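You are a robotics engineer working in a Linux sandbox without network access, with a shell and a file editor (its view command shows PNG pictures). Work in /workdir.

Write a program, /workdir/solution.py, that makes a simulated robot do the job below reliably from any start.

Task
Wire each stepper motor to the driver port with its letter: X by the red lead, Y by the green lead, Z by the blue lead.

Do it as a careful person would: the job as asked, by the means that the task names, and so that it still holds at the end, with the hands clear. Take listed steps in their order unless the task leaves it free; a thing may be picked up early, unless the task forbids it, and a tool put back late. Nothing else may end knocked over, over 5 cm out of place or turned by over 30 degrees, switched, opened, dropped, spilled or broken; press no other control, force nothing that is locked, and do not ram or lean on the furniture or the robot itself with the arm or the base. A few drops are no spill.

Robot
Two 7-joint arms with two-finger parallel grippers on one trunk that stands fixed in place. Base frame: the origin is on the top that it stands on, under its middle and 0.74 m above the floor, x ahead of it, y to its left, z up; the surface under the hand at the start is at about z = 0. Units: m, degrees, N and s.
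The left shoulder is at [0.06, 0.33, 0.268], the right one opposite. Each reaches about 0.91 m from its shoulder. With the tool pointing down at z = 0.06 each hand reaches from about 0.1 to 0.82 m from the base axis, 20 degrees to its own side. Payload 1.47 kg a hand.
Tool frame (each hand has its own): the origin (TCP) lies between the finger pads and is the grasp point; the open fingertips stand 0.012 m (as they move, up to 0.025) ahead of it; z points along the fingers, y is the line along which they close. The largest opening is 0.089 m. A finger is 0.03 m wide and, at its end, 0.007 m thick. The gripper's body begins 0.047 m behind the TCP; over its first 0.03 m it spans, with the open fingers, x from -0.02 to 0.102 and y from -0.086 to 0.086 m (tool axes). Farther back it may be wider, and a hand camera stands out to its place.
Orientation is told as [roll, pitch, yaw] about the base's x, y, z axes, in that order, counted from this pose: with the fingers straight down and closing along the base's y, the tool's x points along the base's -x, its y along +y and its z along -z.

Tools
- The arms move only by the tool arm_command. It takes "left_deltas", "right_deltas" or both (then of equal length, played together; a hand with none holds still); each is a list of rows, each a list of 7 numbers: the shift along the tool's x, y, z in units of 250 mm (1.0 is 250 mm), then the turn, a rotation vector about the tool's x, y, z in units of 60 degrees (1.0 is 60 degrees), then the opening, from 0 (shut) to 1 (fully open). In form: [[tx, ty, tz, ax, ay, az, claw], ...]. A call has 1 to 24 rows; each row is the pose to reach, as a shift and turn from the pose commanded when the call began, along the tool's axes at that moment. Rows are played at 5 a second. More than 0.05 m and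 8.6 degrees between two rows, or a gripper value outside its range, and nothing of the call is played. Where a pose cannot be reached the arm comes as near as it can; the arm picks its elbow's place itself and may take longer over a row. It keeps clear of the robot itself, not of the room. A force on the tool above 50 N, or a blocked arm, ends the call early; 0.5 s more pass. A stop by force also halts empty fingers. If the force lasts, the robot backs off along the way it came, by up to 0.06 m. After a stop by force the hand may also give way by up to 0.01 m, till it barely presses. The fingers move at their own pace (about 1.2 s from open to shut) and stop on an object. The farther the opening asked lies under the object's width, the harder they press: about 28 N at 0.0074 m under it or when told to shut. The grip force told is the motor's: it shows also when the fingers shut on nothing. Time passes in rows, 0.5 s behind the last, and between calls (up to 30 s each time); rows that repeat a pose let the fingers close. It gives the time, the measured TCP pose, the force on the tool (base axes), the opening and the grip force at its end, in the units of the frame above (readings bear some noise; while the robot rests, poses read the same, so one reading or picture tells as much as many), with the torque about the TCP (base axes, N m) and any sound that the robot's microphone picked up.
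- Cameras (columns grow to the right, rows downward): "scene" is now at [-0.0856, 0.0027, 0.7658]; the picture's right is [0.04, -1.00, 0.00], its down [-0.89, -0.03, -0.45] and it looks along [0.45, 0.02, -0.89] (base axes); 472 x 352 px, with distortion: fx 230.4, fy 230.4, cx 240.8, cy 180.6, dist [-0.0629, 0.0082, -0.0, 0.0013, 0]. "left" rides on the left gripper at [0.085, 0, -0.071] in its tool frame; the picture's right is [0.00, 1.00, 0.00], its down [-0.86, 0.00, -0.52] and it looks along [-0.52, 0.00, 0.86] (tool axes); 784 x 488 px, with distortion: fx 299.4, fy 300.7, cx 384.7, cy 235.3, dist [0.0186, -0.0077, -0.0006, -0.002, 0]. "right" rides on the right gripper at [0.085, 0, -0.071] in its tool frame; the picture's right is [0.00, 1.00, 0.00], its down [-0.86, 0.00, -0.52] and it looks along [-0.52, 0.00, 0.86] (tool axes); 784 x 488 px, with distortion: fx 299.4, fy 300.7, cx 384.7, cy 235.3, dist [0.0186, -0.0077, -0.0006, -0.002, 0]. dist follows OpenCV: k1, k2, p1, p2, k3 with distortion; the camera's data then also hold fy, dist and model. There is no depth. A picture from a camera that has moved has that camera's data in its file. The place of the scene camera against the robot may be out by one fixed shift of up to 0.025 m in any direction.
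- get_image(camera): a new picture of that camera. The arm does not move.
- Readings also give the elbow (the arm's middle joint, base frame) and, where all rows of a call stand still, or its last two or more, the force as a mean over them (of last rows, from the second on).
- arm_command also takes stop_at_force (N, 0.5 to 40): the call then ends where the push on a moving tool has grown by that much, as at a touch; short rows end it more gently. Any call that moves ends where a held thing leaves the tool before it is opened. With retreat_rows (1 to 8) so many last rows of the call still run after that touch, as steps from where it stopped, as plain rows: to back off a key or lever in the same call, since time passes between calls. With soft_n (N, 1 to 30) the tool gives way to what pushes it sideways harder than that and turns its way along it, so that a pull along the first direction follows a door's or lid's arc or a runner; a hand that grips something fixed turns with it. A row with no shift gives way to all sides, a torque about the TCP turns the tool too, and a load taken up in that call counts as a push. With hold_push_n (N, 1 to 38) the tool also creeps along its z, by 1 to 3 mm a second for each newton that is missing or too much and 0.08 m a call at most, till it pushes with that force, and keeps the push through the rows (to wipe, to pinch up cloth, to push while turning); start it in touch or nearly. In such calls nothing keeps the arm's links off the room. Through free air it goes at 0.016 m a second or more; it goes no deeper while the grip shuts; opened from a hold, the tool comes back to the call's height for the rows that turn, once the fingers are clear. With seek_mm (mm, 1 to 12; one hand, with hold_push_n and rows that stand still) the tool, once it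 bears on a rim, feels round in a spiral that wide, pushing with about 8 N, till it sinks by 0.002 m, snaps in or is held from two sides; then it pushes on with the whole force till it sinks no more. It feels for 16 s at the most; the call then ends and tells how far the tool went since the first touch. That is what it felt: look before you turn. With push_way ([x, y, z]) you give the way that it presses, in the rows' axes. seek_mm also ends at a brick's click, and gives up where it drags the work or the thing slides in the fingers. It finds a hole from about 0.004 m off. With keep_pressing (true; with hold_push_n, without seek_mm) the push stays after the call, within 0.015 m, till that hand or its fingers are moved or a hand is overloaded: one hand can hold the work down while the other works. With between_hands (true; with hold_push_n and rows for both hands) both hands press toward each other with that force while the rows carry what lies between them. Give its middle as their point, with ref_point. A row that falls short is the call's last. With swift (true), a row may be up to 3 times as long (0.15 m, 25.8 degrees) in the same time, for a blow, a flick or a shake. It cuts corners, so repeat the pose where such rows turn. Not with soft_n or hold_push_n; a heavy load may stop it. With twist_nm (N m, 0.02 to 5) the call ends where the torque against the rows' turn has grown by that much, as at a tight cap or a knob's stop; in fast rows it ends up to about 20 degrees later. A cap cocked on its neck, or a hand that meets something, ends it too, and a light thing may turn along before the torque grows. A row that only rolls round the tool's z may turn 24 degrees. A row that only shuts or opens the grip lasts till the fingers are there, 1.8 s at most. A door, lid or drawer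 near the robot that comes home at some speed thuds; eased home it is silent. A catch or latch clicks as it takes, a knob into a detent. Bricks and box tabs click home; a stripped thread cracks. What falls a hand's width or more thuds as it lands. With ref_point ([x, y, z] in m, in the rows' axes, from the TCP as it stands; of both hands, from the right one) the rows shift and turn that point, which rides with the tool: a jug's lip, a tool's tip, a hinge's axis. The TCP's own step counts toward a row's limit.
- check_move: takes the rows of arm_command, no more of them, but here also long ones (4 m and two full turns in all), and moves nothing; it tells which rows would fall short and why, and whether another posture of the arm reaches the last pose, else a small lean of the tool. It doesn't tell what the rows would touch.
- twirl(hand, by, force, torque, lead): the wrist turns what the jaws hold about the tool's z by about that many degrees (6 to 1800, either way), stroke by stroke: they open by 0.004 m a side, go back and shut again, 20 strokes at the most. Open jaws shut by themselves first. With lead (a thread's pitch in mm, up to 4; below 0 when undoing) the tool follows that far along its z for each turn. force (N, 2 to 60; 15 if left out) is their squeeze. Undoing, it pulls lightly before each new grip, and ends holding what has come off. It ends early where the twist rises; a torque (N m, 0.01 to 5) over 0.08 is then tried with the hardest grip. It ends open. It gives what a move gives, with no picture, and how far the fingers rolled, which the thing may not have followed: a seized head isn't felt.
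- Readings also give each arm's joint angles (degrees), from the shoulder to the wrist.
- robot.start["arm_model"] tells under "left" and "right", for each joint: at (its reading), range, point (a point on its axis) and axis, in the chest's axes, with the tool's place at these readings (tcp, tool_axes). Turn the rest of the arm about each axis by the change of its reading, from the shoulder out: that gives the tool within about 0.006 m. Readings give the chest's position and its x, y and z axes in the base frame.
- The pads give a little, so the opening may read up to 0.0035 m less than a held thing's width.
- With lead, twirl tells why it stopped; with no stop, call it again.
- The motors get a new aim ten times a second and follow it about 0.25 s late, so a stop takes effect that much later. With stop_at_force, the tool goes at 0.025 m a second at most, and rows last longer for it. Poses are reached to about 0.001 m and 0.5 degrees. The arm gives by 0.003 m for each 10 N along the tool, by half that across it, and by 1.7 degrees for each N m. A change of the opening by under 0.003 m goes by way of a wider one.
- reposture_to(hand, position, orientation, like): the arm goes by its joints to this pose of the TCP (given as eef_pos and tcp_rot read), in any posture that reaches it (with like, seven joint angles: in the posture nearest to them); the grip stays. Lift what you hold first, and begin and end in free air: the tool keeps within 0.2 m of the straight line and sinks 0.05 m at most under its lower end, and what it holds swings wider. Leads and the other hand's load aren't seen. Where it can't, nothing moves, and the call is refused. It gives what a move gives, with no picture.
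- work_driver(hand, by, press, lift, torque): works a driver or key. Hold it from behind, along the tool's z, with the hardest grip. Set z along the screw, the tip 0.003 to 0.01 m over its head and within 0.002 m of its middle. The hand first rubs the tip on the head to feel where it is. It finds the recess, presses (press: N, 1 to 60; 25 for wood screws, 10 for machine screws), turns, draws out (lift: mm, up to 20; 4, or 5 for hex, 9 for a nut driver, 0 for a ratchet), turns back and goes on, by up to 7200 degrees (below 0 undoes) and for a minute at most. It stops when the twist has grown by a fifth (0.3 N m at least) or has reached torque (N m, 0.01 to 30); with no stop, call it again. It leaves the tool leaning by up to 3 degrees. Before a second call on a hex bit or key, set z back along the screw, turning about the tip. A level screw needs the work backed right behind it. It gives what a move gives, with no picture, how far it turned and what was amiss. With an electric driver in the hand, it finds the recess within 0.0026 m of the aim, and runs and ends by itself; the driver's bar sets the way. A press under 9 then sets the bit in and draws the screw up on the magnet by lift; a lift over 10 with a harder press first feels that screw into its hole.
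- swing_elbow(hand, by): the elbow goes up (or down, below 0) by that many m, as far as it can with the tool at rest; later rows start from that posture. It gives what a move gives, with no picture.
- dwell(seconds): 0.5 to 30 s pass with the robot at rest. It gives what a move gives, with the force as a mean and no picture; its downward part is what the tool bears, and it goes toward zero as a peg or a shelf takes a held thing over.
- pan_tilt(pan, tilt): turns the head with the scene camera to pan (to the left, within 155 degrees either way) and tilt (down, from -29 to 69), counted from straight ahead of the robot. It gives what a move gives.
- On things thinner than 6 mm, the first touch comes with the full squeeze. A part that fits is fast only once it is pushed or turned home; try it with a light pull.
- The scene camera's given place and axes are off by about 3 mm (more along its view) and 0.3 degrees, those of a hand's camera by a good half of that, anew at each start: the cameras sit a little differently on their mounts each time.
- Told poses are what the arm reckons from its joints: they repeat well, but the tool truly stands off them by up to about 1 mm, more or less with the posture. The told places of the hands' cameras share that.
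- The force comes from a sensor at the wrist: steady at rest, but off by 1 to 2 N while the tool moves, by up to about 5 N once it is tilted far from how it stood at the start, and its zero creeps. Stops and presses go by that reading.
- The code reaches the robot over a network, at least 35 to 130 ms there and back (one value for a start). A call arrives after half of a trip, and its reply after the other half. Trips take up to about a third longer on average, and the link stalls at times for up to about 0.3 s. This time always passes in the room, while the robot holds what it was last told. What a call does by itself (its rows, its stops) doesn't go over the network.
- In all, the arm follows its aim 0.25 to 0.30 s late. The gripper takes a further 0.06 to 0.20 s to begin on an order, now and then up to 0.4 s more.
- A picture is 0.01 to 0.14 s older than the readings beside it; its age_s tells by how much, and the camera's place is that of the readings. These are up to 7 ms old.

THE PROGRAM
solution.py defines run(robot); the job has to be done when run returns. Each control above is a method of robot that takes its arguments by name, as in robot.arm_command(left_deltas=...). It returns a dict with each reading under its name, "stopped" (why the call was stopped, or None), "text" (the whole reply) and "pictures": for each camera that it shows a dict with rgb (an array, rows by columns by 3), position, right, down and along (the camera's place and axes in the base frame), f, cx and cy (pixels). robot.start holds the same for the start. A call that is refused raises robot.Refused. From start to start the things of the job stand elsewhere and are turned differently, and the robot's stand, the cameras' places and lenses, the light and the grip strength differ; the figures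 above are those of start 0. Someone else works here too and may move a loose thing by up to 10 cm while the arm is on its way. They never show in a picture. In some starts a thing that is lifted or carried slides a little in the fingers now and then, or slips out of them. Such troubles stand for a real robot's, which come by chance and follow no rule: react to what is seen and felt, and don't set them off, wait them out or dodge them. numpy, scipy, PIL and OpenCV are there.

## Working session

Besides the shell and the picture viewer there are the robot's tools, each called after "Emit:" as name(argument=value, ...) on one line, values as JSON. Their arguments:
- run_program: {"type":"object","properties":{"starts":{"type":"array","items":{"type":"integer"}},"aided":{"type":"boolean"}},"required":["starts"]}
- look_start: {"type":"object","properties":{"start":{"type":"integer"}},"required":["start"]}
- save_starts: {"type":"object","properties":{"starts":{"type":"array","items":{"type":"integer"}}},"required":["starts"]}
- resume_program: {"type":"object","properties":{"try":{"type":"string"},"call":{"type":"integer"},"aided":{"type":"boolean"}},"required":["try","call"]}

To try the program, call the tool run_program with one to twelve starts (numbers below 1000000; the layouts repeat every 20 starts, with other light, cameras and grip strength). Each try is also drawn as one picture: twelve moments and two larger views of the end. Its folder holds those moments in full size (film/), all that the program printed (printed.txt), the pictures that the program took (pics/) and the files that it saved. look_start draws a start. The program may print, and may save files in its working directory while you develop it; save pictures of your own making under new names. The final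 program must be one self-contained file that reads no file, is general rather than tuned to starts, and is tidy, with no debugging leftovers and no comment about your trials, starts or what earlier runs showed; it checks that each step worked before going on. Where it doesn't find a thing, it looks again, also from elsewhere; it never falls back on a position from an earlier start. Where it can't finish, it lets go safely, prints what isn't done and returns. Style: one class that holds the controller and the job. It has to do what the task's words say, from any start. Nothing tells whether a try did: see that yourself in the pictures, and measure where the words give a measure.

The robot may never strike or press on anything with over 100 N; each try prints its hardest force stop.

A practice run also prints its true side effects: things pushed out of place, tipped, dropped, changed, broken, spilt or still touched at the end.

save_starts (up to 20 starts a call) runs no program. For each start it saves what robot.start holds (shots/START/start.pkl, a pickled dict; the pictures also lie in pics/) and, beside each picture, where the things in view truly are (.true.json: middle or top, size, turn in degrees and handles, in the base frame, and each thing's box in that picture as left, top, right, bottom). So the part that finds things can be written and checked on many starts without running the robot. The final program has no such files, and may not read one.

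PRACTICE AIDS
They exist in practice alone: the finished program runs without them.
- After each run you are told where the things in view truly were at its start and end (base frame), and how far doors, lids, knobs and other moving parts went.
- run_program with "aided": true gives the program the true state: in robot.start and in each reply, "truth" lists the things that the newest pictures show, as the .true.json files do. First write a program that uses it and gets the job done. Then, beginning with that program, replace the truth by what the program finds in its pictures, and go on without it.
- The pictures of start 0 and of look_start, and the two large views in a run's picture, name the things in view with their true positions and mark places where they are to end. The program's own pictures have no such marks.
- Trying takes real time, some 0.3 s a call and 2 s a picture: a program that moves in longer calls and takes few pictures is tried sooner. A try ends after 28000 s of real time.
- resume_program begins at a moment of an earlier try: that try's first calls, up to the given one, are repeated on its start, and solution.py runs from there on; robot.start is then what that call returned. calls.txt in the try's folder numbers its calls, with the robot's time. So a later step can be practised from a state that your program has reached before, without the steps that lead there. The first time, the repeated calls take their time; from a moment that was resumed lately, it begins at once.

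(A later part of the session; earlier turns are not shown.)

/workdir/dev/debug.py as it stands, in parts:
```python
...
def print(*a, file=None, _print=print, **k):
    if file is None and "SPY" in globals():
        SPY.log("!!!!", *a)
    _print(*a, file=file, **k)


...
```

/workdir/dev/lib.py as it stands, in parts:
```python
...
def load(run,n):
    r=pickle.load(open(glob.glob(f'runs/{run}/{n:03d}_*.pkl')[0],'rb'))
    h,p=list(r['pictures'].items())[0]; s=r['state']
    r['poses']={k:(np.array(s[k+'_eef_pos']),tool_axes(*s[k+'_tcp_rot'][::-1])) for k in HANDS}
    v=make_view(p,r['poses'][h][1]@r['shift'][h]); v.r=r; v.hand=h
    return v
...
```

Emit:
run_program(starts=[212,213,214,215,216,217,218,219,223,224,226,230])

```text
start 212: the program ran to its end; ended at 995 s after 691 calls; force stops 0; side effects: none; picture: runs/031_start212/film.png
truly, at the start (base frame, m): red motor lead middle [0.223, -0.198, 0.003]; red plug middle [0.344, -0.16, 0.007], turned -84.0 degrees; red plug middle [0.349, -0.212, 0.007], turned -84.0 degrees; green motor lead middle [0.416, 0.162, 0.003]; green plug middle [0.444, 0.051, 0.007], turned -177.0 degrees; green plug middle [0.392, 0.049, 0.007], turned -177.0 degrees; blue motor lead middle [0.331, 0.302, 0.003]; blue plug middle [0.456, 0.278, 0.007], turned -112.0 degrees; blue plug middle [0.436, 0.23, 0.007], turned -113.0 degrees; stepper driver unit middle [0.304, 0.053, 0.017], turned 93.0 degrees; motor test rig middle [0.199, 0.048, 0.036], turned 92.0 degrees; dry box hood middle [0.235, -0.41, 0.1], turned 165.0 degrees; humidity gauge middle [0.42, -0.415, 0.01], turned 90.0 degrees
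truly, at the end (base frame, m): red motor lead middle [0.228, 0.089, 0.149]; red plug middle [0.301, -0.01, 0.041], turned 92.0 degrees; red plug middle [0.187, 0.2, 0.047], turned 92.0 degrees; green motor lead middle [0.257, -0.043, 0.052]; green plug middle [0.298, 0.032, 0.04], turned 93.0 degrees; green plug middle [0.195, -0.05, 0.046], turned 91.0 degrees; blue motor lead middle [0.206, 0.112, 0.131]; blue plug middle [0.191, 0.075, 0.046], turned 91.0 degrees; blue plug middle [0.296, 0.074, 0.04], turned 93.0 degrees; stepper driver unit middle [0.304, 0.053, 0.017], turned 93.0 degrees; motor test rig middle [0.199, 0.048, 0.036], turned 92.0 degrees
All three motors are wired.

start 213: the program ran to its end; ended at 1075 s after 766 calls; force stops 0; side effects: none; picture: runs/031_start213/film.png
truly, at the start (base frame, m): red motor lead middle [0.2, -0.191, 0.003]; red plug middle [0.32, -0.148, 0.007], turned -82.0 degrees; red plug middle [0.327, -0.2, 0.007], turned -82.0 degrees; green motor lead middle [0.416, 0.088, 0.003]; green plug middle [0.417, -0.039, 0.007], turned 169.0 degrees; green plug middle [0.366, -0.029, 0.007], turned 169.0 degrees; blue motor lead middle [0.327, 0.277, 0.003]; blue plug middle [0.453, 0.261, 0.007], turned -109.0 degrees; blue plug middle [0.436, 0.212, 0.007], turned -109.0 degrees; stepper driver unit middle [0.292, 0.078, 0.017], turned 87.0 degrees; humidity gauge middle [0.42, -0.415, 0.01], turned 90.0 degrees; motor test rig middle [0.196, 0.069, 0.036], turned 92.0 degrees; dry box hood middle [0.235, -0.41, 0.1], turned 165.0 degrees; desiccant pod middle [0.415, -0.505, 0.009], turned 90.0 degrees
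truly, at the end (base frame, m): red motor lead middle [0.252, 0.122, 0.104]; red plug middle [0.183, 0.22, 0.046], turned 93.0 degrees; red plug middle [0.282, 0.016, 0.04], turned 87.0 degrees; green motor lead middle [0.24, 0.025, 0.157]; green plug middle [0.284, 0.057, 0.04], turned 87.0 degrees; green plug middle [0.193, -0.029, 0.046], turned 92.0 degrees; blue motor lead middle [0.221, 0.129, 0.153]; blue plug middle [0.188, 0.096, 0.046], turned 92.0 degrees; blue plug middle [0.286, 0.099, 0.04], turned 87.0 degrees; humidity gauge middle [0.42, -0.415, 0.01], turned 90.0 degrees; dry box hood middle [0.235, -0.41, 0.1], turned 165.0 degrees; stepper driver unit middle [0.292, 0.078, 0.017], turned 87.0 degrees
Setback: a plug slipped out of the fingers.
All three motors are wired.

start 214: the program ran to its end; ended at 989 s after 709 calls; force stops 0; side effects: none; picture: runs/031_start214/film.png
truly, at the start (base frame, m): red motor lead middle [0.275, -0.309, 0.003]; red plug middle [0.363, -0.22, 0.007], turned -53.0 degrees; red plug middle [0.394, -0.261, 0.007], turned -53.0 degrees; green motor lead middle [0.355, 0.032, 0.004]; green plug middle [0.375, -0.064, 0.007], turned -149.0 degrees; green plug middle [0.33, -0.091, 0.007], turned -149.0 degrees; blue motor lead middle [0.304, 0.266, 0.003]; blue plug middle [0.415, 0.299, 0.007], turned -69.0 degrees; blue plug middle [0.433, 0.25, 0.007], turned -69.0 degrees; stepper driver unit middle [0.302, 0.053, 0.017], turned 88.0 degrees; motor test rig middle [0.205, 0.055, 0.036], turned 89.0 degrees; dry box hood middle [0.235, -0.41, 0.1], turned 165.0 degrees; humidity gauge middle [0.42, -0.415, 0.01], turned 90.0 degrees
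truly, at the end (base frame, m): red motor lead middle [0.232, 0.088, 0.149]; red plug middle [0.292, -0.01, 0.04], turned 87.0 degrees; red plug middle [0.201, 0.207, 0.046], turned 89.0 degrees; green motor lead middle [0.248, -0.045, 0.066]; green plug middle [0.294, 0.032, 0.04], turned 87.0 degrees; green plug middle [0.197, -0.043, 0.046], turned 89.0 degrees; blue motor lead middle [0.227, 0.039, 0.148]; blue plug middle [0.199, 0.082, 0.046], turned 89.0 degrees; blue plug middle [0.296, 0.074, 0.04], turned 87.0 degrees; stepper driver unit middle [0.302, 0.053, 0.017], turned 88.0 degrees; motor test rig middle [0.205, 0.055, 0.036], turned 89.0 degrees
All three motors are wired.

start 215: the program ran to its end; ended at 1556 s after 1023 calls; force stops 0; side effects: none; picture: runs/031_start215/film.png
truly, at the start (base frame, m): red motor lead middle [0.227, -0.167, 0.003]; red plug middle [0.356, -0.166, 0.007], turned -107.0 degrees; red plug middle [0.341, -0.216, 0.007], turned -107.0 degrees; green motor lead middle [0.378, 0.002, 0.003]; green plug middle [0.339, -0.102, 0.007], turned 165.0 degrees; green plug middle [0.289, -0.089, 0.007], turned 165.0 degrees; blue motor lead middle [0.271, 0.282, 0.003]; blue plug middle [0.383, 0.325, 0.007], turned -70.0 degrees; blue plug middle [0.401, 0.276, 0.007], turned -70.0 degrees; stepper driver unit middle [0.307, 0.051, 0.017], turned 83.0 degrees; dry box hood middle [0.235, -0.41, 0.1], turned 165.0 degrees; motor test rig middle [0.202, 0.061, 0.036], turned 91.0 degrees; humidity gauge middle [0.42, -0.415, 0.01], turned 90.0 degrees; desiccant pod middle [0.415, -0.505, 0.009], turned 90.0 degrees
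truly, at the end (base frame, m): red motor lead middle [0.258, 0.112, 0.109]; red plug middle [0.193, 0.211, 0.046], turned 91.0 degrees; red plug middle [0.292, -0.01, 0.04], turned 83.0 degrees; green motor lead middle [0.237, -0.041, 0.08]; green plug middle [0.297, 0.031, 0.04], turned 83.0 degrees; green plug middle [0.196, -0.038, 0.046], turned 90.0 degrees; blue motor lead middle [0.232, 0.071, 0.161]; blue plug middle [0.194, 0.087, 0.046], turned 91.0 degrees; blue plug middle [0.302, 0.073, 0.04], turned 83.0 degrees; humidity gauge middle [0.42, -0.415, 0.01], turned 90.0 degrees; dry box hood middle [0.235, -0.41, 0.1], turned 165.0 degrees
Setback: a plug slipped out of the fingers.
Setback: a plug slipped out of the fingers.
Setback: the plug did not snap home.
Setback: the plug did not snap home.
Setback: the plug did not snap home.
Setback: a plug slipped out of the fingers.
Setback: a plug slipped out of the fingers.
All three motors are wired.

start 216: the program ran to its end; ended at 957 s after 658 calls; force stops 0; side effects: none; picture: runs/031_start216/film.png
truly, at the start (base frame, m): red motor lead middle [0.28, -0.19, 0.003]; red plug middle [0.399, -0.231, 0.007], turned -121.0 degrees; red plug middle [0.373, -0.276, 0.007], turned -121.0 degrees; green motor lead middle [0.454, -0.013, 0.003]; green plug middle [0.403, -0.13, 0.007], turned 145.0 degrees; green plug middle [0.36, -0.1, 0.007], turned 145.0 degrees; blue motor lead middle [0.256, 0.292, 0.003]; blue plug middle [0.369, 0.341, 0.007], turned -72.0 degrees; blue plug middle [0.385, 0.292, 0.007], turned -72.0 degrees; stepper driver unit middle [0.285, 0.058, 0.017], turned 90.0 degrees; motor test rig middle [0.19, 0.065, 0.036], turned 90.0 degrees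; dry box hood middle [0.235, -0.41, 0.1], turned 165.0 degrees; humidity gauge middle [0.42, -0.415, 0.01], turned 90.0 degrees
truly, at the end (base frame, m): red motor lead middle [0.225, 0.103, 0.15]; red plug middle [0.278, -0.005, 0.04], turned 90.0 degrees; red plug middle [0.183, 0.217, 0.046], turned 91.0 degrees; green motor lead middle [0.206, 0.026, 0.155]; green plug middle [0.183, -0.033, 0.046], turned 90.0 degrees; green plug middle [0.278, 0.037, 0.04], turned 90.0 degrees; blue motor lead middle [0.21, 0.083, 0.159]; blue plug middle [0.183, 0.092, 0.046], turned 90.0 degrees; blue plug middle [0.278, 0.079, 0.04], turned 91.0 degrees; stepper driver unit middle [0.285, 0.058, 0.017], turned 90.0 degrees; motor test rig middle [0.19, 0.065, 0.036], turned 90.0 degrees
All three motors are wired.

start 217: the program ran to its end; ended at 1457 s after 941 calls; force stops 0; side effects: none; picture: runs/031_start217/film.png
truly, at the start (base frame, m): red motor lead middle [0.226, -0.142, 0.003]; red plug middle [0.347, -0.105, 0.007], turned -84.0 degrees; red plug middle [0.352, -0.157, 0.007], turned -85.0 degrees; green motor lead middle [0.366, 0.123, 0.003]; green plug middle [0.442, 0.026, 0.007], turned -146.0 degrees; green plug middle [0.399, -0.003, 0.007], turned -146.0 degrees; blue motor lead middle [0.296, 0.275, 0.003]; blue plug middle [0.396, 0.301, 0.007], turned -59.0 degrees; blue plug middle [0.423, 0.256, 0.007], turned -59.0 degrees; stepper driver unit middle [0.29, 0.065, 0.017], turned 90.0 degrees; motor test rig middle [0.191, 0.078, 0.036], turned 85.0 degrees; dry box hood middle [0.235, -0.41, 0.1], turned 165.0 degrees; humidity gauge middle [0.42, -0.415, 0.01], turned 90.0 degrees
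truly, at the end (base frame, m): red motor lead middle [0.212, 0.111, 0.141]; red plug middle [0.283, 0.002, 0.039], turned 90.0 degrees; red plug middle [0.198, 0.23, 0.046], turned 85.0 degrees; green motor lead middle [0.211, 0.011, 0.159]; green plug middle [0.175, -0.019, 0.046], turned 85.0 degrees; green plug middle [0.283, 0.044, 0.04], turned 90.0 degrees; blue motor lead middle [0.207, 0.03, 0.067]; blue plug middle [0.187, 0.106, 0.046], turned 85.0 degrees; blue plug middle [0.283, 0.086, 0.04], turned 90.0 degrees; stepper driver unit middle [0.29, 0.065, 0.017], turned 90.0 degrees; motor test rig middle [0.191, 0.078, 0.036], turned 85.0 degrees
Setback: a plug slipped out of the fingers.
Setback: a plug slipped out of the fingers.
Setback: a plug slipped out of the fingers.
Setback: a plug slipped out of the fingers.
Setback: a plug slipped out of the fingers.
All three motors are wired.

start 218: the program ran to its end; ended at 966 s after 698 calls; force stops 0; side effects: none; picture: runs/031_start218/film.png
truly, at the start (base frame, m): red motor lead middle [0.293, -0.179, 0.003]; red plug middle [0.394, -0.102, 0.007], turned -64.0 degrees; red plug middle [0.416, -0.149, 0.007], turned -64.0 degrees; green motor lead middle [0.355, 0.145, 0.003]; green plug middle [0.426, 0.04, 0.007], turned -157.0 degrees; green plug middle [0.378, 0.02, 0.007], turned -157.0 degrees; blue motor lead middle [0.262, 0.259, 0.004]; blue plug middle [0.378, 0.284, 0.007], turned -77.0 degrees; blue plug middle [0.39, 0.234, 0.007], turned -77.0 degrees; stepper driver unit middle [0.287, 0.045, 0.017], turned 87.0 degrees; motor test rig middle [0.192, 0.048, 0.036], turned 93.0 degrees; humidity gauge middle [0.42, -0.415, 0.01], turned 90.0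 degrees; dry box hood middle [0.235, -0.41, 0.1], turned 165.0 degrees
truly, at the end (base frame, m): red motor lead middle [0.215, 0.084, 0.149]; red plug middle [0.277, -0.017, 0.039], turned 87.0 degrees; red plug middle [0.179, 0.199, 0.046], turned 93.0 degrees; green motor lead middle [0.22, -0.001, 0.16]; green plug middle [0.19, -0.05, 0.046], turned 93.0 degrees; green plug middle [0.279, 0.024, 0.04], turned 88.0 degrees; blue motor lead middle [0.211, 0.039, 0.152]; blue plug middle [0.184, 0.075, 0.046], turned 93.0 degrees; blue plug middle [0.281, 0.066, 0.04], turned 87.0 degrees; stepper driver unit middle [0.287, 0.045, 0.017], turned 87.0 degrees; motor test rig middle [0.192, 0.048, 0.036], turned 93.0 degrees
All three motors are wired.

start 219: the program ran to its end; ended at 1079 s after 734 calls; force stops 0; side effects: none; picture: runs/031_start219/film.png
truly, at the start (base frame, m): red motor lead middle [0.328, -0.203, 0.003]; red plug middle [0.437, -0.138, 0.007], turned -71.0 degrees; red plug middle [0.454, -0.187, 0.007], turned -71.0 degrees; green motor lead middle [0.35, 0.052, 0.003]; green plug middle [0.382, -0.062, 0.007], turned -163.0 degrees; green plug middle [0.332, -0.077, 0.007], turned -163.0 degrees; blue motor lead middle [0.315, 0.313, 0.003]; blue plug middle [0.427, 0.372, 0.007], turned -74.0 degrees; blue plug middle [0.441, 0.322, 0.007], turned -74.0 degrees; stepper driver unit middle [0.287, 0.05, 0.017], turned 84.0 degrees; dry box hood middle [0.235, -0.41, 0.1], turned 165.0 degrees; motor test rig middle [0.19, 0.065, 0.036], turned 90.0 degrees; humidity gauge middle [0.42, -0.415, 0.01], turned 90.0 degrees
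truly, at the end (base frame, m): red motor lead middle [0.243, 0.106, 0.111]; red plug middle [0.183, 0.217, 0.046], turned 90.0 degrees; red plug middle [0.274, -0.012, 0.039], turned 84.0 degrees; green motor lead middle [0.227, -0.034, 0.08]; green plug middle [0.278, 0.03, 0.04], turned 85.0 degrees; green plug middle [0.183, -0.033, 0.046], turned 90.0 degrees; blue motor lead middle [0.221, 0.114, 0.154]; blue plug middle [0.183, 0.092, 0.047], turned 90.0 degrees; blue plug middle [0.282, 0.071, 0.04], turned 85.0 degrees; humidity gauge middle [0.42, -0.415, 0.01], turned 90.0 degrees; dry box hood middle [0.235, -0.41, 0.1], turned 165.0 degrees
Setback: the hanging plug would not sit in the fingers.
All three motors are wired.

start 223: the program ran to its end; ended at 1055 s after 740 calls; force stops 0; side effects: none; picture: runs/031_start223/film.png
truly, at the start (base frame, m): red motor lead middle [0.256, -0.129, 0.003]; red plug middle [0.383, -0.1, 0.007], turned -108.0 degrees; red plug middle [0.367, -0.149, 0.007], turned -108.0 degrees; green motor lead middle [0.396, 0.091, 0.003]; green plug middle [0.456, -0.021, 0.007], turned -164.0 degrees; green plug middle [0.406, -0.036, 0.007], turned -164.0 degrees; blue motor lead middle [0.333, 0.349, 0.003]; blue plug middle [0.455, 0.313, 0.007], turned -118.0 degrees; blue plug middle [0.43, 0.267, 0.007], turned -118.0 degrees; stepper driver unit middle [0.297, 0.081, 0.017], turned 93.0 degrees; motor test rig middle [0.194, 0.076, 0.036], turned 87.0 degrees; dry box hood middle [0.235, -0.41, 0.1], turned 165.0 degrees; humidity gauge middle [0.42, -0.415, 0.01], turned 90.0 degrees
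truly, at the end (base frame, m): red motor lead middle [0.253, 0.139, 0.096]; red plug middle [0.194, 0.229, 0.046], turned 88.0 degrees; red plug middle [0.293, 0.018, 0.04], turned 94.0 degrees; green motor lead middle [0.222, 0.032, 0.159]; green plug middle [0.182, -0.021, 0.046], turned 87.0 degrees; green plug middle [0.291, 0.06, 0.04], turned 93.0 degrees; blue motor lead middle [0.223, 0.138, 0.151]; blue plug middle [0.188, 0.104, 0.046], turned 87.0 degrees; blue plug middle [0.289, 0.102, 0.04], turned 93.0 degrees; humidity gauge middle [0.42, -0.415, 0.01], turned 90.0 degrees; dry box hood middle [0.235, -0.41, 0.1], turned 165.0 degrees; stepper driver unit middle [0.297, 0.081, 0.017], turned 93.0 degrees
Setback: a plug slipped out of the fingers.
All three motors are wired.

start 224: the program ran to its end; ended at 1084 s after 745 calls; force stops 0; side effects: none; picture: runs/031_start224/film.png
truly, at the start (base frame, m): red motor lead middle [0.201, -0.167, 0.003]; red plug middle [0.326, -0.203, 0.007], turned -126.0 degrees; red plug middle [0.295, -0.245, 0.007], turned -126.0 degrees; green motor lead middle [0.387, 0.099, 0.003]; green plug middle [0.453, -0.009, 0.007], turned -160.0 degrees; green plug middle [0.404, -0.027, 0.007], turned -160.0 degrees; blue motor lead middle [0.269, 0.273, 0.003]; blue plug middle [0.374, 0.298, 0.007], turned -64.0 degrees; blue plug middle [0.397, 0.251, 0.007], turned -64.0 degrees; stepper driver unit middle [0.29, 0.065, 0.017], turned 90.0 degrees; motor test rig middle [0.189, 0.073, 0.036], turned 85.0 degrees; humidity gauge middle [0.42, -0.415, 0.01], turned 90.0 degrees; dry box hood middle [0.235, -0.41, 0.1], turned 165.0 degrees
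truly, at the end (base frame, m): red motor lead middle [0.224, 0.112, 0.148]; red plug middle [0.283, 0.002, 0.041], turned 90.0 degrees; red plug middle [0.197, 0.225, 0.046], turned 85.0 degrees; green motor lead middle [0.218, 0.02, 0.16]; green plug middle [0.173, -0.023, 0.046], turned 83.0 degrees; green plug middle [0.283, 0.044, 0.04], turned 90.0 degrees; blue motor lead middle [0.21, 0.054, 0.146]; blue plug middle [0.185, 0.101, 0.046], turned 85.0 degrees; blue plug middle [0.283, 0.086, 0.04], turned 90.0 degrees; humidity gauge middle [0.42, -0.415, 0.01], turned 90.0 degrees; dry box hood middle [0.235, -0.41, 0.1], turned 165.0 degrees
Setback: the hanging plug would not sit in the fingers.
All three motors are wired.

start 226: the program ran to its end; ended at 1446 s after 934 calls; force stops 0; side effects: none; picture: runs/031_start226/film.png
truly, at the start (base frame, m): red motor lead middle [0.179, -0.205, 0.003]; red plug middle [0.303, -0.182, 0.007], turned -91.0 degrees; red plug middle [0.302, -0.234, 0.007], turned -91.0 degrees; green motor lead middle [0.459, 0.059, 0.003]; green plug middle [0.43, -0.065, 0.007], turned 155.0 degrees; green plug middle [0.383, -0.043, 0.007], turned 155.0 degrees; blue motor lead middle [0.293, 0.261, 0.003]; blue plug middle [0.413, 0.266, 0.007], turned -88.0 degrees; blue plug middle [0.415, 0.214, 0.007], turned -88.0 degrees; dry box hood middle [0.235, -0.41, 0.1], turned 165.0 degrees; humidity gauge middle [0.42, -0.415, 0.01], turned 90.0 degrees; stepper driver unit middle [0.296, 0.065, 0.017], turned 89.0 degrees; desiccant pod middle [0.415, -0.505, 0.009], turned 90.0 degrees; motor test rig middle [0.193, 0.065, 0.036], turned 85.0 degrees
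truly, at the end (base frame, m): red motor lead middle [0.271, 0.116, 0.096]; red plug middle [0.198, 0.216, 0.046], turned 85.0 degrees; red plug middle [0.288, 0.002, 0.04], turned 89.0 degrees; green motor lead middle [0.212, 0.033, 0.149]; green plug middle [0.289, 0.044, 0.04], turned 89.0 degrees; green plug middle [0.178, -0.033, 0.046], turned 85.0 degrees; blue motor lead middle [0.245, 0.038, 0.072]; blue plug middle [0.188, 0.091, 0.046], turned -95.0 degrees; blue plug middle [0.289, 0.086, 0.04], turned 89.0 degrees; humidity gauge middle [0.42, -0.415, 0.01], turned 90.0 degrees; dry box hood middle [0.235, -0.41, 0.1], turned 165.0 degrees
Setback: a plug slipped out of the fingers.
Setback: a plug slipped out of the fingers.
Setback: a plug slid in the fingers.
Setback: the plug did not snap home.
All three motors are wired.

start 230: the program ran to its end; ended at 1040 s after 712 calls; force stops 0; side effects: none; picture: runs/031_start230/film.png
truly, at the start (base frame, m): red motor lead middle [0.302, -0.168, 0.003]; red plug middle [0.426, -0.195, 0.007], turned -114.0 degrees; red plug middle [0.405, -0.243, 0.007], turned -114.0 degrees; green motor lead middle [0.386, 0.181, 0.003]; green plug middle [0.461, 0.079, 0.007], turned -155.0 degrees; green plug middle [0.414, 0.057, 0.007], turned -155.0 degrees; blue motor lead middle [0.257, 0.294, 0.003]; blue plug middle [0.36, 0.34, 0.007], turned -58.0 degrees; blue plug middle [0.388, 0.296, 0.007], turned -58.0 degrees; stepper driver unit middle [0.293, 0.084, 0.017], turned 95.0 degrees; motor test rig middle [0.196, 0.077, 0.036], turned 89.0 degrees; dry box hood middle [0.235, -0.41, 0.1], turned 165.0 degrees
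truly, at the end (base frame, m): red motor lead middle [0.227, 0.117, 0.15]; red plug middle [0.292, 0.021, 0.041], turned 96.0 degrees; red plug middle [0.193, 0.229, 0.046], turned 89.0 degrees; green motor lead middle [0.28, 0.015, 0.075]; green plug middle [0.288, 0.063, 0.04], turned 96.0 degrees; green plug middle [0.187, -0.019, 0.048], turned 89.0 degrees; blue motor lead middle [0.221, 0.067, 0.151]; blue plug middle [0.19, 0.104, 0.046], turned 89.0 degrees; blue plug middle [0.284, 0.104, 0.04], turned 95.0 degrees; stepper driver unit middle [0.293, 0.084, 0.017], turned 95.0 degrees; motor test rig middle [0.196, 0.077, 0.036], turned 89.0 degrees
Setback: a plug slipped out of the fingers.
Setback: a plug slipped out of the fingers.
Setback: the hand is caught in the cord.
All three motors are wired.
```

```bash
cd /workdir && cat dev/lg.sh && grep -n -B22 -A25 "caught in the cord" runs/031_start230/log.txt | cut -c1-230
```

```text
# compact log view: run [pattern]
sed -E 's/ +/ /g; s/\[ /[/g; s/ \]/]/g; s/the force on the tool changed.*( t[0-9.]+)$/FORCE\1/; s/it sank and bears.*(HEARD.*)$/sank \1/; s/.stop_at_force./saf/; s/.hold_push_n./push/' /workdir/runs/$1/log.txt | grep -E "${2:-.}" | cut -c1-${3:-210}
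528-677 insert>approach  r [368.4  69.4 149.1] [  0  50 -25] F[1.1 0.4 1. ] g14.8 j[ -15   51   65   99    1   72 -108] s46 | l [368.9 318.9 149.9] [ 0 50 40] F[-0.3  0.7 -0.5] g26.1 j[ -82   38   75  122   -4   88 -133] s38 {'sto
529-678 insert>approach PIC 66 right
530-679 insert>approach PIC 67 left
531-     find_row YZX [209.8 105.1  38.5] yaw -1.4 s0.85
532-     find_row ZXY [212.7 225.6  38.5] yaw -1.3 s0.75
533-     find_row XYZE [314.   87.   34.5] yaw 5.3 s0.76
534-     find_row XYZE [314.2  83.6  34.5] yaw 5.4 s0.97
535-     held_plug_shift 0.5
536-681 insert  r [336.8  43.8 135.3] [ -2  58 -12] F[0.7 0.2 0.8] g14.8 j[ -10   59   63   92   -1   87 -116] s50 {'stop_at_force': 7.0}   t993.1
537-683 insert  r [305.   18.9 119.3] [ 0 65  6] F[1.2 0.4 0.9] g14.8 j[  -5   65   61   87   -5  100 -123] s53 {'stop_at_force': 6.510102051443364}   t995.5
538-684 insert PIC 68 right
539-     held_plug_shift -0.6
540-     find_label [0.2 3.  0. ] s0.93 X0.91 Y0.71 Z0.69 E0.69
541-686 insert>push_home  r [303.9  22.7  86.5] [ 0 65  5] F[0.9 0.3 0.8] g14.8 j[  -3   68   59   87   -7   98 -124] s53 {'stop_at_force': 8}   t997.7
542-688 insert>push_home  r [302.5  22.1  74.1] [ 0 66  5] F[-1.3  0.3  0.8] g14.8 j[  -3   69   58   86   -7   97 -125] s54 {'stop_at_force': 5} stopped in row 9 (right hand): the force on the tool changed by as much as was asked
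543-689 insert>push_home>press  r [303.1  22.4  64.3] [ 1 66  6] F[-1.4 -2.3 11. ] g14.8 j[  -2   70   58   85   -8   97 -126] s54 {'hold_push_n': 16}  HEARD snap t1002.3
544-690 insert>open_and_back_off>let_go>set_fingers  r [303.2  22.4  64.1] [ 1 66  6] F[1.  0.5 1. ] g25.5 j[  -2   70   58   85   -8   97 -126] s54    t1004.2
545-692 insert>open_and_back_off  r [349.   26.5  81. ] [ 1 66  6] F[-0.5 -0.4  1.3] g25.5 j[   2   73   57   71   -8  106 -126] s54 {'stop_at_force': 7.0}   t1006.8
546-694 insert>retreat  r [366.2  28.2  90.6] [ 0 66  6] F[-3.  -1.1  1.2] g25.2 j[   5   74   56   62   -8  112 -127] s54 {'stop_at_force': 5} stopped in row 2 (right hand): the force on the tool changed by as much as was asked; 
547-696 insert>retreat  r [351.4  26.9  81.1] [ 1 65  6] F[0.6 0.  0.9] g25.5 j[   1   72   57   71   -8  106 -126] s53 {'stop_at_force': 10}   t1010.2
548-698 insert>retreat  r [371.3  28.5  91.6] [ 0 66  6] F[-4.6 -1.8  1.3] g25.2 j[   6   75   56   61   -8  113 -127] s54 {'stop_at_force': 5} stopped in row 2 (right hand): the force on the tool changed by as much as was asked; 
549-700 insert>retreat  r [353.1  27.3  81. ] [ 1 65  6] F[0.6 0.2 0.8] g25.5 j[   2   72   56   70   -8  106 -127] s53 {'stop_at_force': 10}   t1014.0
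550:!!!! Setback: the hand is caught in the cord.
551-702 tidy>withdraw>attempt  r [406.6  31.7 176.5] [ 1 65  6] F[1.  0.3 1.1] g26.1 j[  12   74   57   40   -5  127 -123] s54 {'stop_at_force': 7.0}   t1019.1
552-STEP 702 X grips ready seated ('Z', 'motor') ('Z', 'driver') ('Y', 'motor') ('Y', 'driver') ('X', 'motor') ('X', 'driver')
553-704 survey>travel  r [442.4 -34.4 253.3] [-1 51 -3] F[0.7 0.3 0.9] g26.1 j[  -4   55   60   60   -5  118 -123] s48 {'stop_at_force': 7.0}   t1024.0
554-706 survey>travel  r [480.8 -99.6 330.3] [  0  37 -10] F[0.8 0.2 1.1] g26.1 j[ -14   42   61   61   -7  118 -125] s43 {'stop_at_force': 6.639444872453601}   t1029.0
555-708 survey>travel  l [424.2 259.3 239.8] [-1 43 24] F[-0.2  0.4 -0.8] g26.1 j[ -64   37   79  103   -5  101 -131] s40 {'stop_at_force': 7.0}   t1034.5
556-710 survey>travel  l [480.1 200.  329.9] [ 0 37 10] F[-0.1  0.6 -0.7] g26.1 j[ -33   42   73   69  -13  121 -130] s48 {'stop_at_force': 6.717157287525381}   t1040.0
557-711 survey PIC 69 right
558-712 survey PIC 70 left
559-     find_row YZX [209.3 105.7  38.5] yaw -1.3 s0.90
560-     find_row YZX [209.5 102.2  38.5] yaw -1.3 s0.86
561-     find_row XYZE [313.4  86.9  34.5] yaw 5.5 s0.89
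562-     find_row XYZE [313.6  85.5  34.5] yaw 5.7 s0.85
563-     stands Z motor [0.91, 1.0]
564-     stands Z driver [1.0, 1.0]
565-     stands Y motor [1.0, 1.0]
566-     stands Y driver [1.0, 1.0]
567-     stands X motor [1.0, 1.0]
568-     stands X driver [1.0, 0.0]
569-!!!! All three motors are wired.
570-cpu 38.000106445
```

View /workdir/runs/031_start230/film.png

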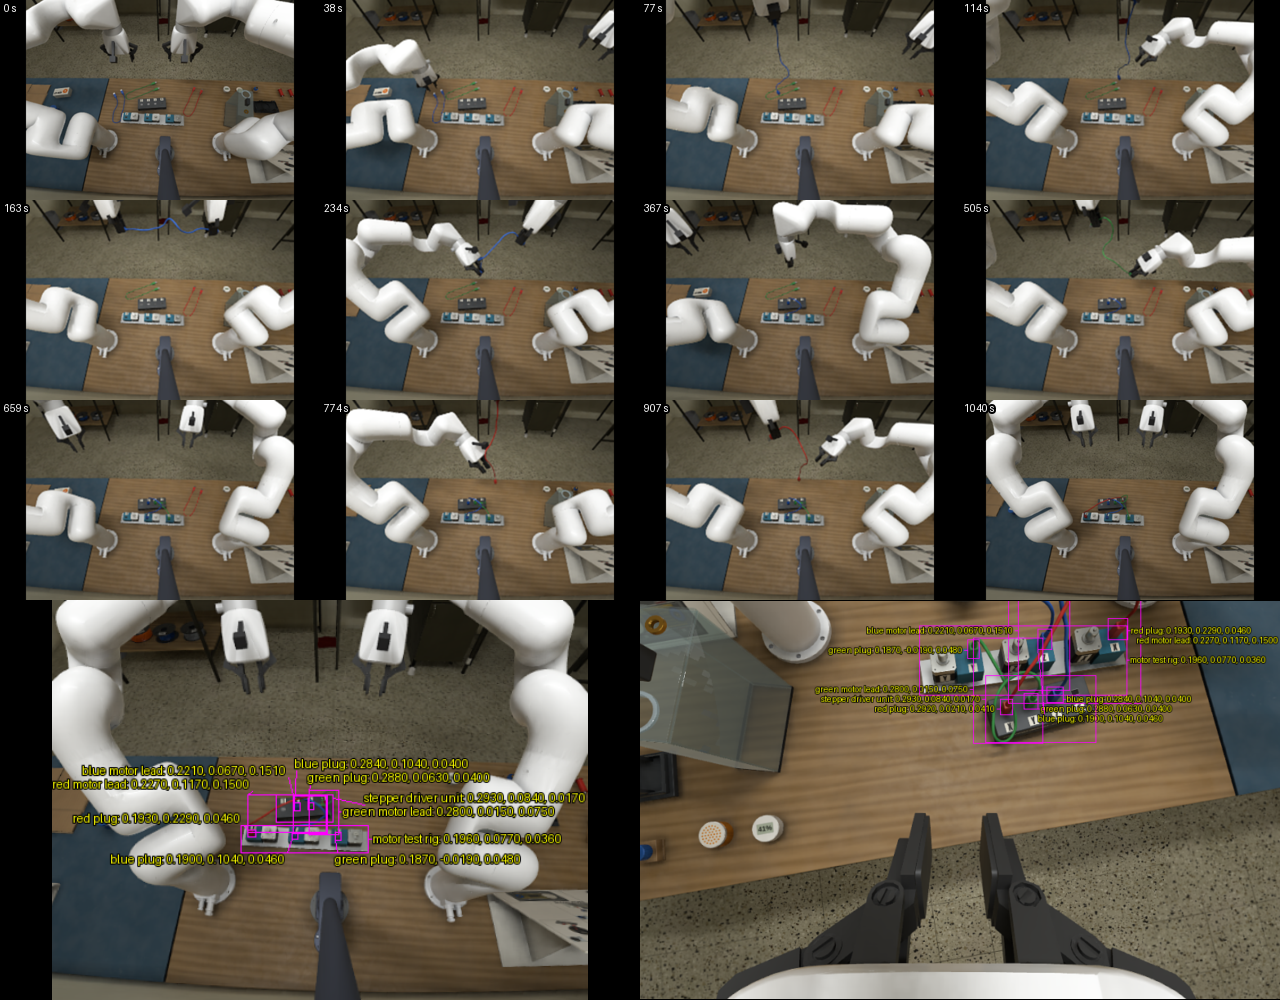

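```bash
cd /workdir && ls runs/031_start230 | grep -v pkl; ls runs/031_start230/film runs/031_start230/pics | head -50; cat runs/031_start230/printed.txt | head -30; sh dev/lg.sh 031_start230 "snap|pop|HEARD|retreat|STEP|!!!!" 200
```

```text
calls.txt
film
film.png
log.txt
pics
printed.txt
solution.py
steps.dat
runs/031_start230/film:
00_0s.png
01_38s.png
02_77s.png
03_114s.png
04_163s.png
05_234s.png
06_367s.png
07_505s.png
08_659s.png
09_774s.png
10_907s.png
11_1040s.png

runs/031_start230/pics:
000_left.json
000_left.png
000_right.json
000_right.png
000_scene.json
000_scene.png
008_right.json
008_right.png
009_left.json
009_left.png
030_left.json
030_left.png
035_left.json
035_left.png
040_left.json
040_left.png
089_right.json
089_right.png
092_right.json
092_right.png
103_right.json
103_right.png
106_right.json
106_right.png
110_right.json
110_right.png
164_left.json
164_left.png
167_left.json
167_left.png
177_left.json
177_left.png
180_left.json
180_left.png
183_left.json
Setback: a plug slipped out of the fingers.
Setback: a plug slipped out of the fingers.
Setback: the hand is caught in the cord.
All three motors are wired.
STEP 0 None grips ready seated
STEP 44 Z grips left ready seated
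STEP 99 Z grips left right ready right seated
STEP 126 Z grips right ready right seated
STEP 177 Z grips right left ready right left seated
195 insert>push_home>press r [200.8 104.5 68.4] [0 66 -1] F[-1.3 -2. 15.] g15.1 j[6 61 54 100 6 76 -123] s46 {push: 16} HEARD snap t280.1
200 insert>retreat r [319.3 100.9 116.5] [0 65 -1] F[-0.1 0.1 0.1] g26.1 j[9 66 52 72 4 98 -122] s47 {saf: 5} t288.4
202 insert>retreat r [409.5 84.8 180.8] [0 50 -26] F[0. 0.3 0.4] g26.1 j[-3 48 53 84 9 82 -112] s38 {saf: 5} t293.6
STEP 202 Z grips left ready left seated ('Z', 'motor')
217 insert>push_home>press l [296.3 105.5 61.9] [0 65 5] F[-0.5 4.9 16.8] g14.8 j[-30 61 60 112 -9 88 -129] s50 {push: 16} HEARD snap t316.6
222 insert>retreat l [412.9 115.6 111.8] [0 65 5] F[0.1 0.2 -0.9] g26.1 j[-20 65 58 81 -9 109 -130] s51 {saf: 5} t324.9
224 insert>retreat l [409.4 127.3 180.] [0 50 25] F[-0.1 0.3 -1.] g26.1 j[-43 43 69 106 0 88 -123] s41 {saf: 5} t328.4
STEP 224 Z grips ready seated ('Z', 'motor') ('Z', 'driver')
STEP 267 Y grips right ready seated ('Z', 'motor') ('Z', 'driver')
STEP 324 Y grips right left ready left seated ('Z', 'motor') ('Z', 'driver')
STEP 353 Y grips left ready left seated ('Z', 'motor') ('Z', 'driver')
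STEP 401 Y grips left right ready right left seated ('Z', 'motor') ('Z', 'driver')
415 insert>push_home>press r [198.9 -20.5 69.3] [0 66 -1] F[3.2 -2.1 15.7] g14.8 j[-19 59 63 121 -3 75 -124] s51 {push: 16} HEARD snap t588.2
420 insert>retreat r [315.8 -23.5 118.8] [-1 65 -2] F[0.8 -0.3 0.2] g26.1 j[-15 61 62 97 -3 96 -124] s51 {saf: 5} t596.3
422 insert>retreat r [409.4 -46.1 179.6] [0 50 -25] F[0.9 -0.2 0.3] g26.1 j[-30 46 66 100 1 84 -117] s43 {saf: 5} t601.5
STEP 422 Y grips left ready left seated ('Z', 'motor') ('Z', 'driver') ('Y', 'motor')
435 insert>push_home>press l [299.2 63.4 62.6] [1 65 6] F[-0.5 5.7 18.8] g14.8 j[-25 65 61 107 -9 87 -124] s54 {push: 16} HEARD snap t620.2
440 insert>retreat l [415.9 74.7 111.1] [1 65 6] F[-0.3 0.2 -0.8] g26.1 j[-15 69 60 76 -9 109 -126] s54 {saf: 5} t628.6
442 insert>retreat l [409.1 83. 179.5] [0 50 25] F[-0.4 0.5 -0.5] g26.1 j[-37 47 70 103 -1 86 -117] s45 {saf: 5} t632.0
STEP 442 Y grips ready seated ('Z', 'motor') ('Z', 'driver') ('Y', 'motor') ('Y', 'driver')
STEP 486 X grips right ready seated ('Z', 'motor') ('Z', 'driver') ('Y', 'motor') ('Y', 'driver')
STEP 542 X grips right left ready left seated ('Z', 'motor') ('Z', 'driver') ('Y', 'motor') ('Y', 'driver')
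!!!! Setback: a plug slipped out of the fingers.
STEP 545 X grips right ready seated ('Z', 'motor') ('Z', 'driver') ('Y', 'motor') ('Y', 'driver')
STEP 582 X grips right left ready left seated ('Z', 'motor') ('Z', 'driver') ('Y', 'motor') ('Y', 'driver')
!!!! Setback: a plug slipped out of the fingers.
STEP 606 X grips left ready left seated ('Z', 'motor') ('Z', 'driver') ('Y', 'motor') ('Y', 'driver')
STEP 652 X grips left right ready right left seated ('Z', 'motor') ('Z', 'driver') ('Y', 'motor') ('Y', 'driver')
666 insert>push_home>press l [205.3 228.9 69.2] [0 66 -2] F[0.6 2.7 17.5] g15.1 j[-55 53 67 136 -18 90 -135] s48 {push: 16} HEARD snap t971.8
671 insert>retreat l [322.2 225.2 119.2] [0 65 -2] F[0.2 0.4 -1.] g26.1 j[-44 55 66 110 -15 107 -137] s49 {saf: 5} t980.1
673 insert>retreat l [366.4 240. 149.6] [2 57 13] F[0. 0.5 -1.] g26.1 j[-52 49 69 109 -11 102 -134] s46 {saf: 5} t983.0
675 insert>retreat l [408.3 252.6 180.] [0 50 24] F[-0.3 0.9 -1.1] g26.1 j[-60 44 73 107 -7 97 -131] s43 {saf: 5} t985.8
STEP 675 X grips right ready right seated ('Z', 'motor') ('Z', 'driver') ('Y', 'motor') ('Y', 'driver') ('X', 'motor')
689 insert>push_home>press r [303.1 22.4 64.3] [1 66 6] F[-1.4 -2.3 11.] g14.8 j[-2 70 58 85 -8 97 -126] s54 {push: 16} HEARD snap t1002.3
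694 insert>retreat r [366.2 28.2 90.6] [0 66 6] F[-3. -1.1 1.2] g25.2 j[5 74 56 62 -8 112 -127] s54 {saf: 5} stopped in row 2 (right hand): FORCE t1008.8
696 insert>retreat r [351.4 26.9 81.1] [1 65 6] F[0.6 0. 0.9] g25.5 j[1 72 57 71 -8 106 -126] s53 {saf: 10} t1010.2
698 insert>retreat r [371.3 28.5 91.6] [0 66 6] F[-4.6 -1.8 1.3] g25.2 j[6 75 56 61 -8 113 -127] s54 {saf: 5} stopped in row 2 (right hand): FORCE t1012.4
700 insert>retreat r [353.1 27.3 81.] [1 65 6] F[0.6 0.2 0.8] g25.5 j[2 72 56 70 -8 106 -127] s53 {saf: 10} t1014.0
!!!! Setback: the hand is caught in the cord.
STEP 702 X grips ready seated ('Z', 'motor') ('Z', 'driver') ('Y', 'motor') ('Y', 'driver') ('X', 'motor') ('X', 'driver')
!!!! All three motors are wired.
```

```bash
cd /workdir && ls runs/031_start230/pics | tail -14; python3 - <<'E'
import cv2,glob,numpy as np
fs=sorted(glob.glob('runs/031_start230/pics/*.png'))
print(fs[-8:])
ims=[cv2.imread(f) for f in fs[-5:]]
ims=[i for i in ims if i.shape==(488,784,3)]
a=[cv2.resize(ims[k][0:260,190:610],None,fx=1.8,fy=1.8,interpolation=cv2.INTER_CUBIC) for k in (-5,-3,-2,-1)]
cv2.imwrite('view/a.png',np.vstack([np.hstack(a[:2]),np.hstack(a[2:])]))
E
```

```text
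712_left.json
712_left.png
717_left.json
717_left.png
734_right.json
734_right.png
735_left.json
735_left.png
740_right.json
740_right.png
768_right.json
768_right.png
769_left.json
769_left.png
['runs/031_start230/pics/711_right.png', 'runs/031_start230/pics/712_left.png', 'runs/031_start230/pics/717_left.png', 'runs/031_start230/pics/734_right.png', 'runs/031_start230/pics/735_left.png', 'runs/031_start230/pics/740_right.png', 'runs/031_start230/pics/768_right.png', 'runs/031_start230/pics/769_left.png']
```

View /workdir/view/a.png

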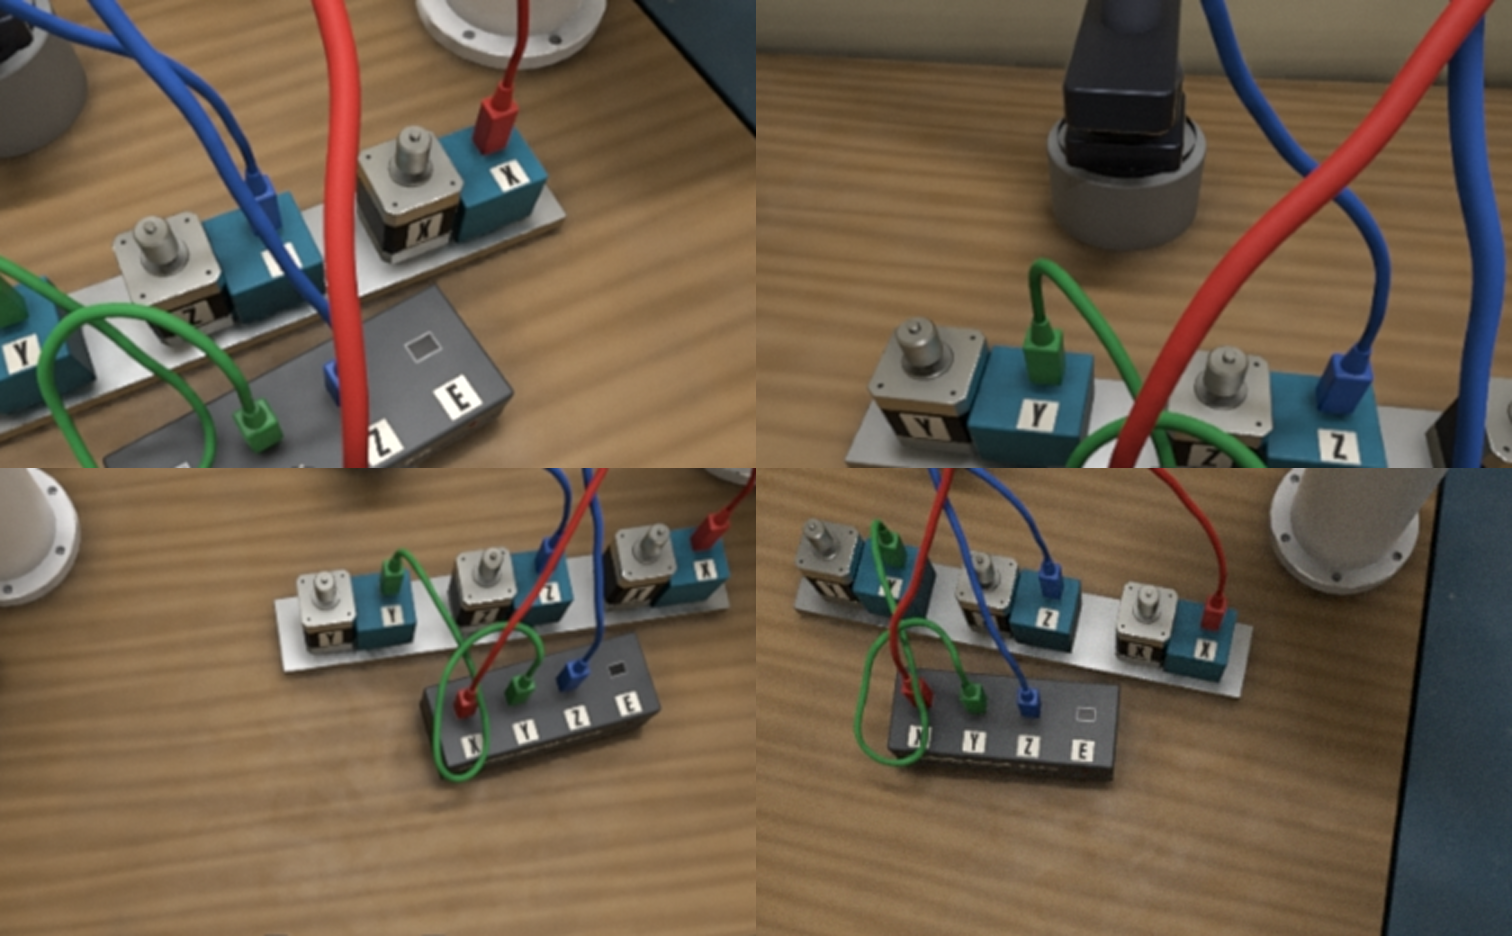

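```bash
cd /workdir && ls runs | tr '\n' ' ' | cut -c1-2500; grep -l "pop" runs/*/log.txt runs/*/printed.txt 2>/dev/null | head; cat > dev/t49.py <<'E'
import pickle,glob,collections,numpy as np
keys=collections.Counter(); zs=collections.Counter()
for f in glob.glob('runs/0[12]*/*survey*.pkl'):
    try: r=pickle.load(open(f,'rb'))
    except Exception as e: continue
    for t in r.get('truth') or []:
        if t['name'].endswith('plug'):
            keys.update(t.keys())
            if 0.03<t['centre'][2]<0.06 and t.get('tilt',0)>70: zs[(round(t['centre'][2],4))]+=1
print(keys); print(sorted(zs.items()))
E
timeout 500 python3 dev/t49.py
```

```text
002_start1 003_start3 004_start3 005_start3 006_start3 007_start20 007_start21 007_start22 007_start24 007_start25 007_start26 007_start28 007_start29 007_start32 007_start34 007_start35 007_start39 008_start3 009_start3 010_start3 011_start3 012_start3 013_start3 014_start0 014_start3 015_start100 015_start101 015_start102 015_start103 015_start104 015_start105 015_start106 015_start107 015_start108 015_start109 015_start110 015_start111 016_start106 017_start106 018_start100 018_start101 018_start102 018_start103 018_start104 018_start105 018_start106 018_start107 018_start108 018_start109 018_start110 018_start111 019_start100 019_start101 019_start102 019_start103 019_start104 019_start105 019_start106 019_start107 019_start108 019_start109 019_start110 019_start111 020_start100 020_start101 020_start102 020_start103 020_start104 020_start105 020_start106 020_start107 020_start108 020_start109 020_start110 020_start111 021_start100 021_start101 021_start102 021_start110 022_start100 022_start101 022_start102 022_start103 022_start104 022_start105 022_start107 022_start110 023_start101 023_start105 023_start112 023_start113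 023_start114 023_start115 024_start115 025_start106 025_start108 025_start109 025_start111 025_start116 025_start117 025_start118 025_start119 026_start119 027_start119 028_start119 029_start119 030_start200 030_start201 030_start202 030_start203 030_start204 030_start205 030_start206 030_start207 030_start208 030_start209 030_start210 030_start211 031_start212 031_start213 031_start214 031_start215 031_start216 031_start217 031_start218 031_start219 031_start223 031_start224 031_start226 031_start230 
runs/019_start102/log.txt
runs/020_start110/log.txt
runs/022_start100/log.txt
runs/022_start101/log.txt
runs/022_start105/log.txt
runs/022_start107/log.txt
runs/023_start115/log.txt
runs/026_start119/log.txt
Counter({'name': 2388, 'centre': 2388, 'size': 2388, 'yaw': 2388, 'tilt': 2388, 'foot_top_z': 2388})
[]
```

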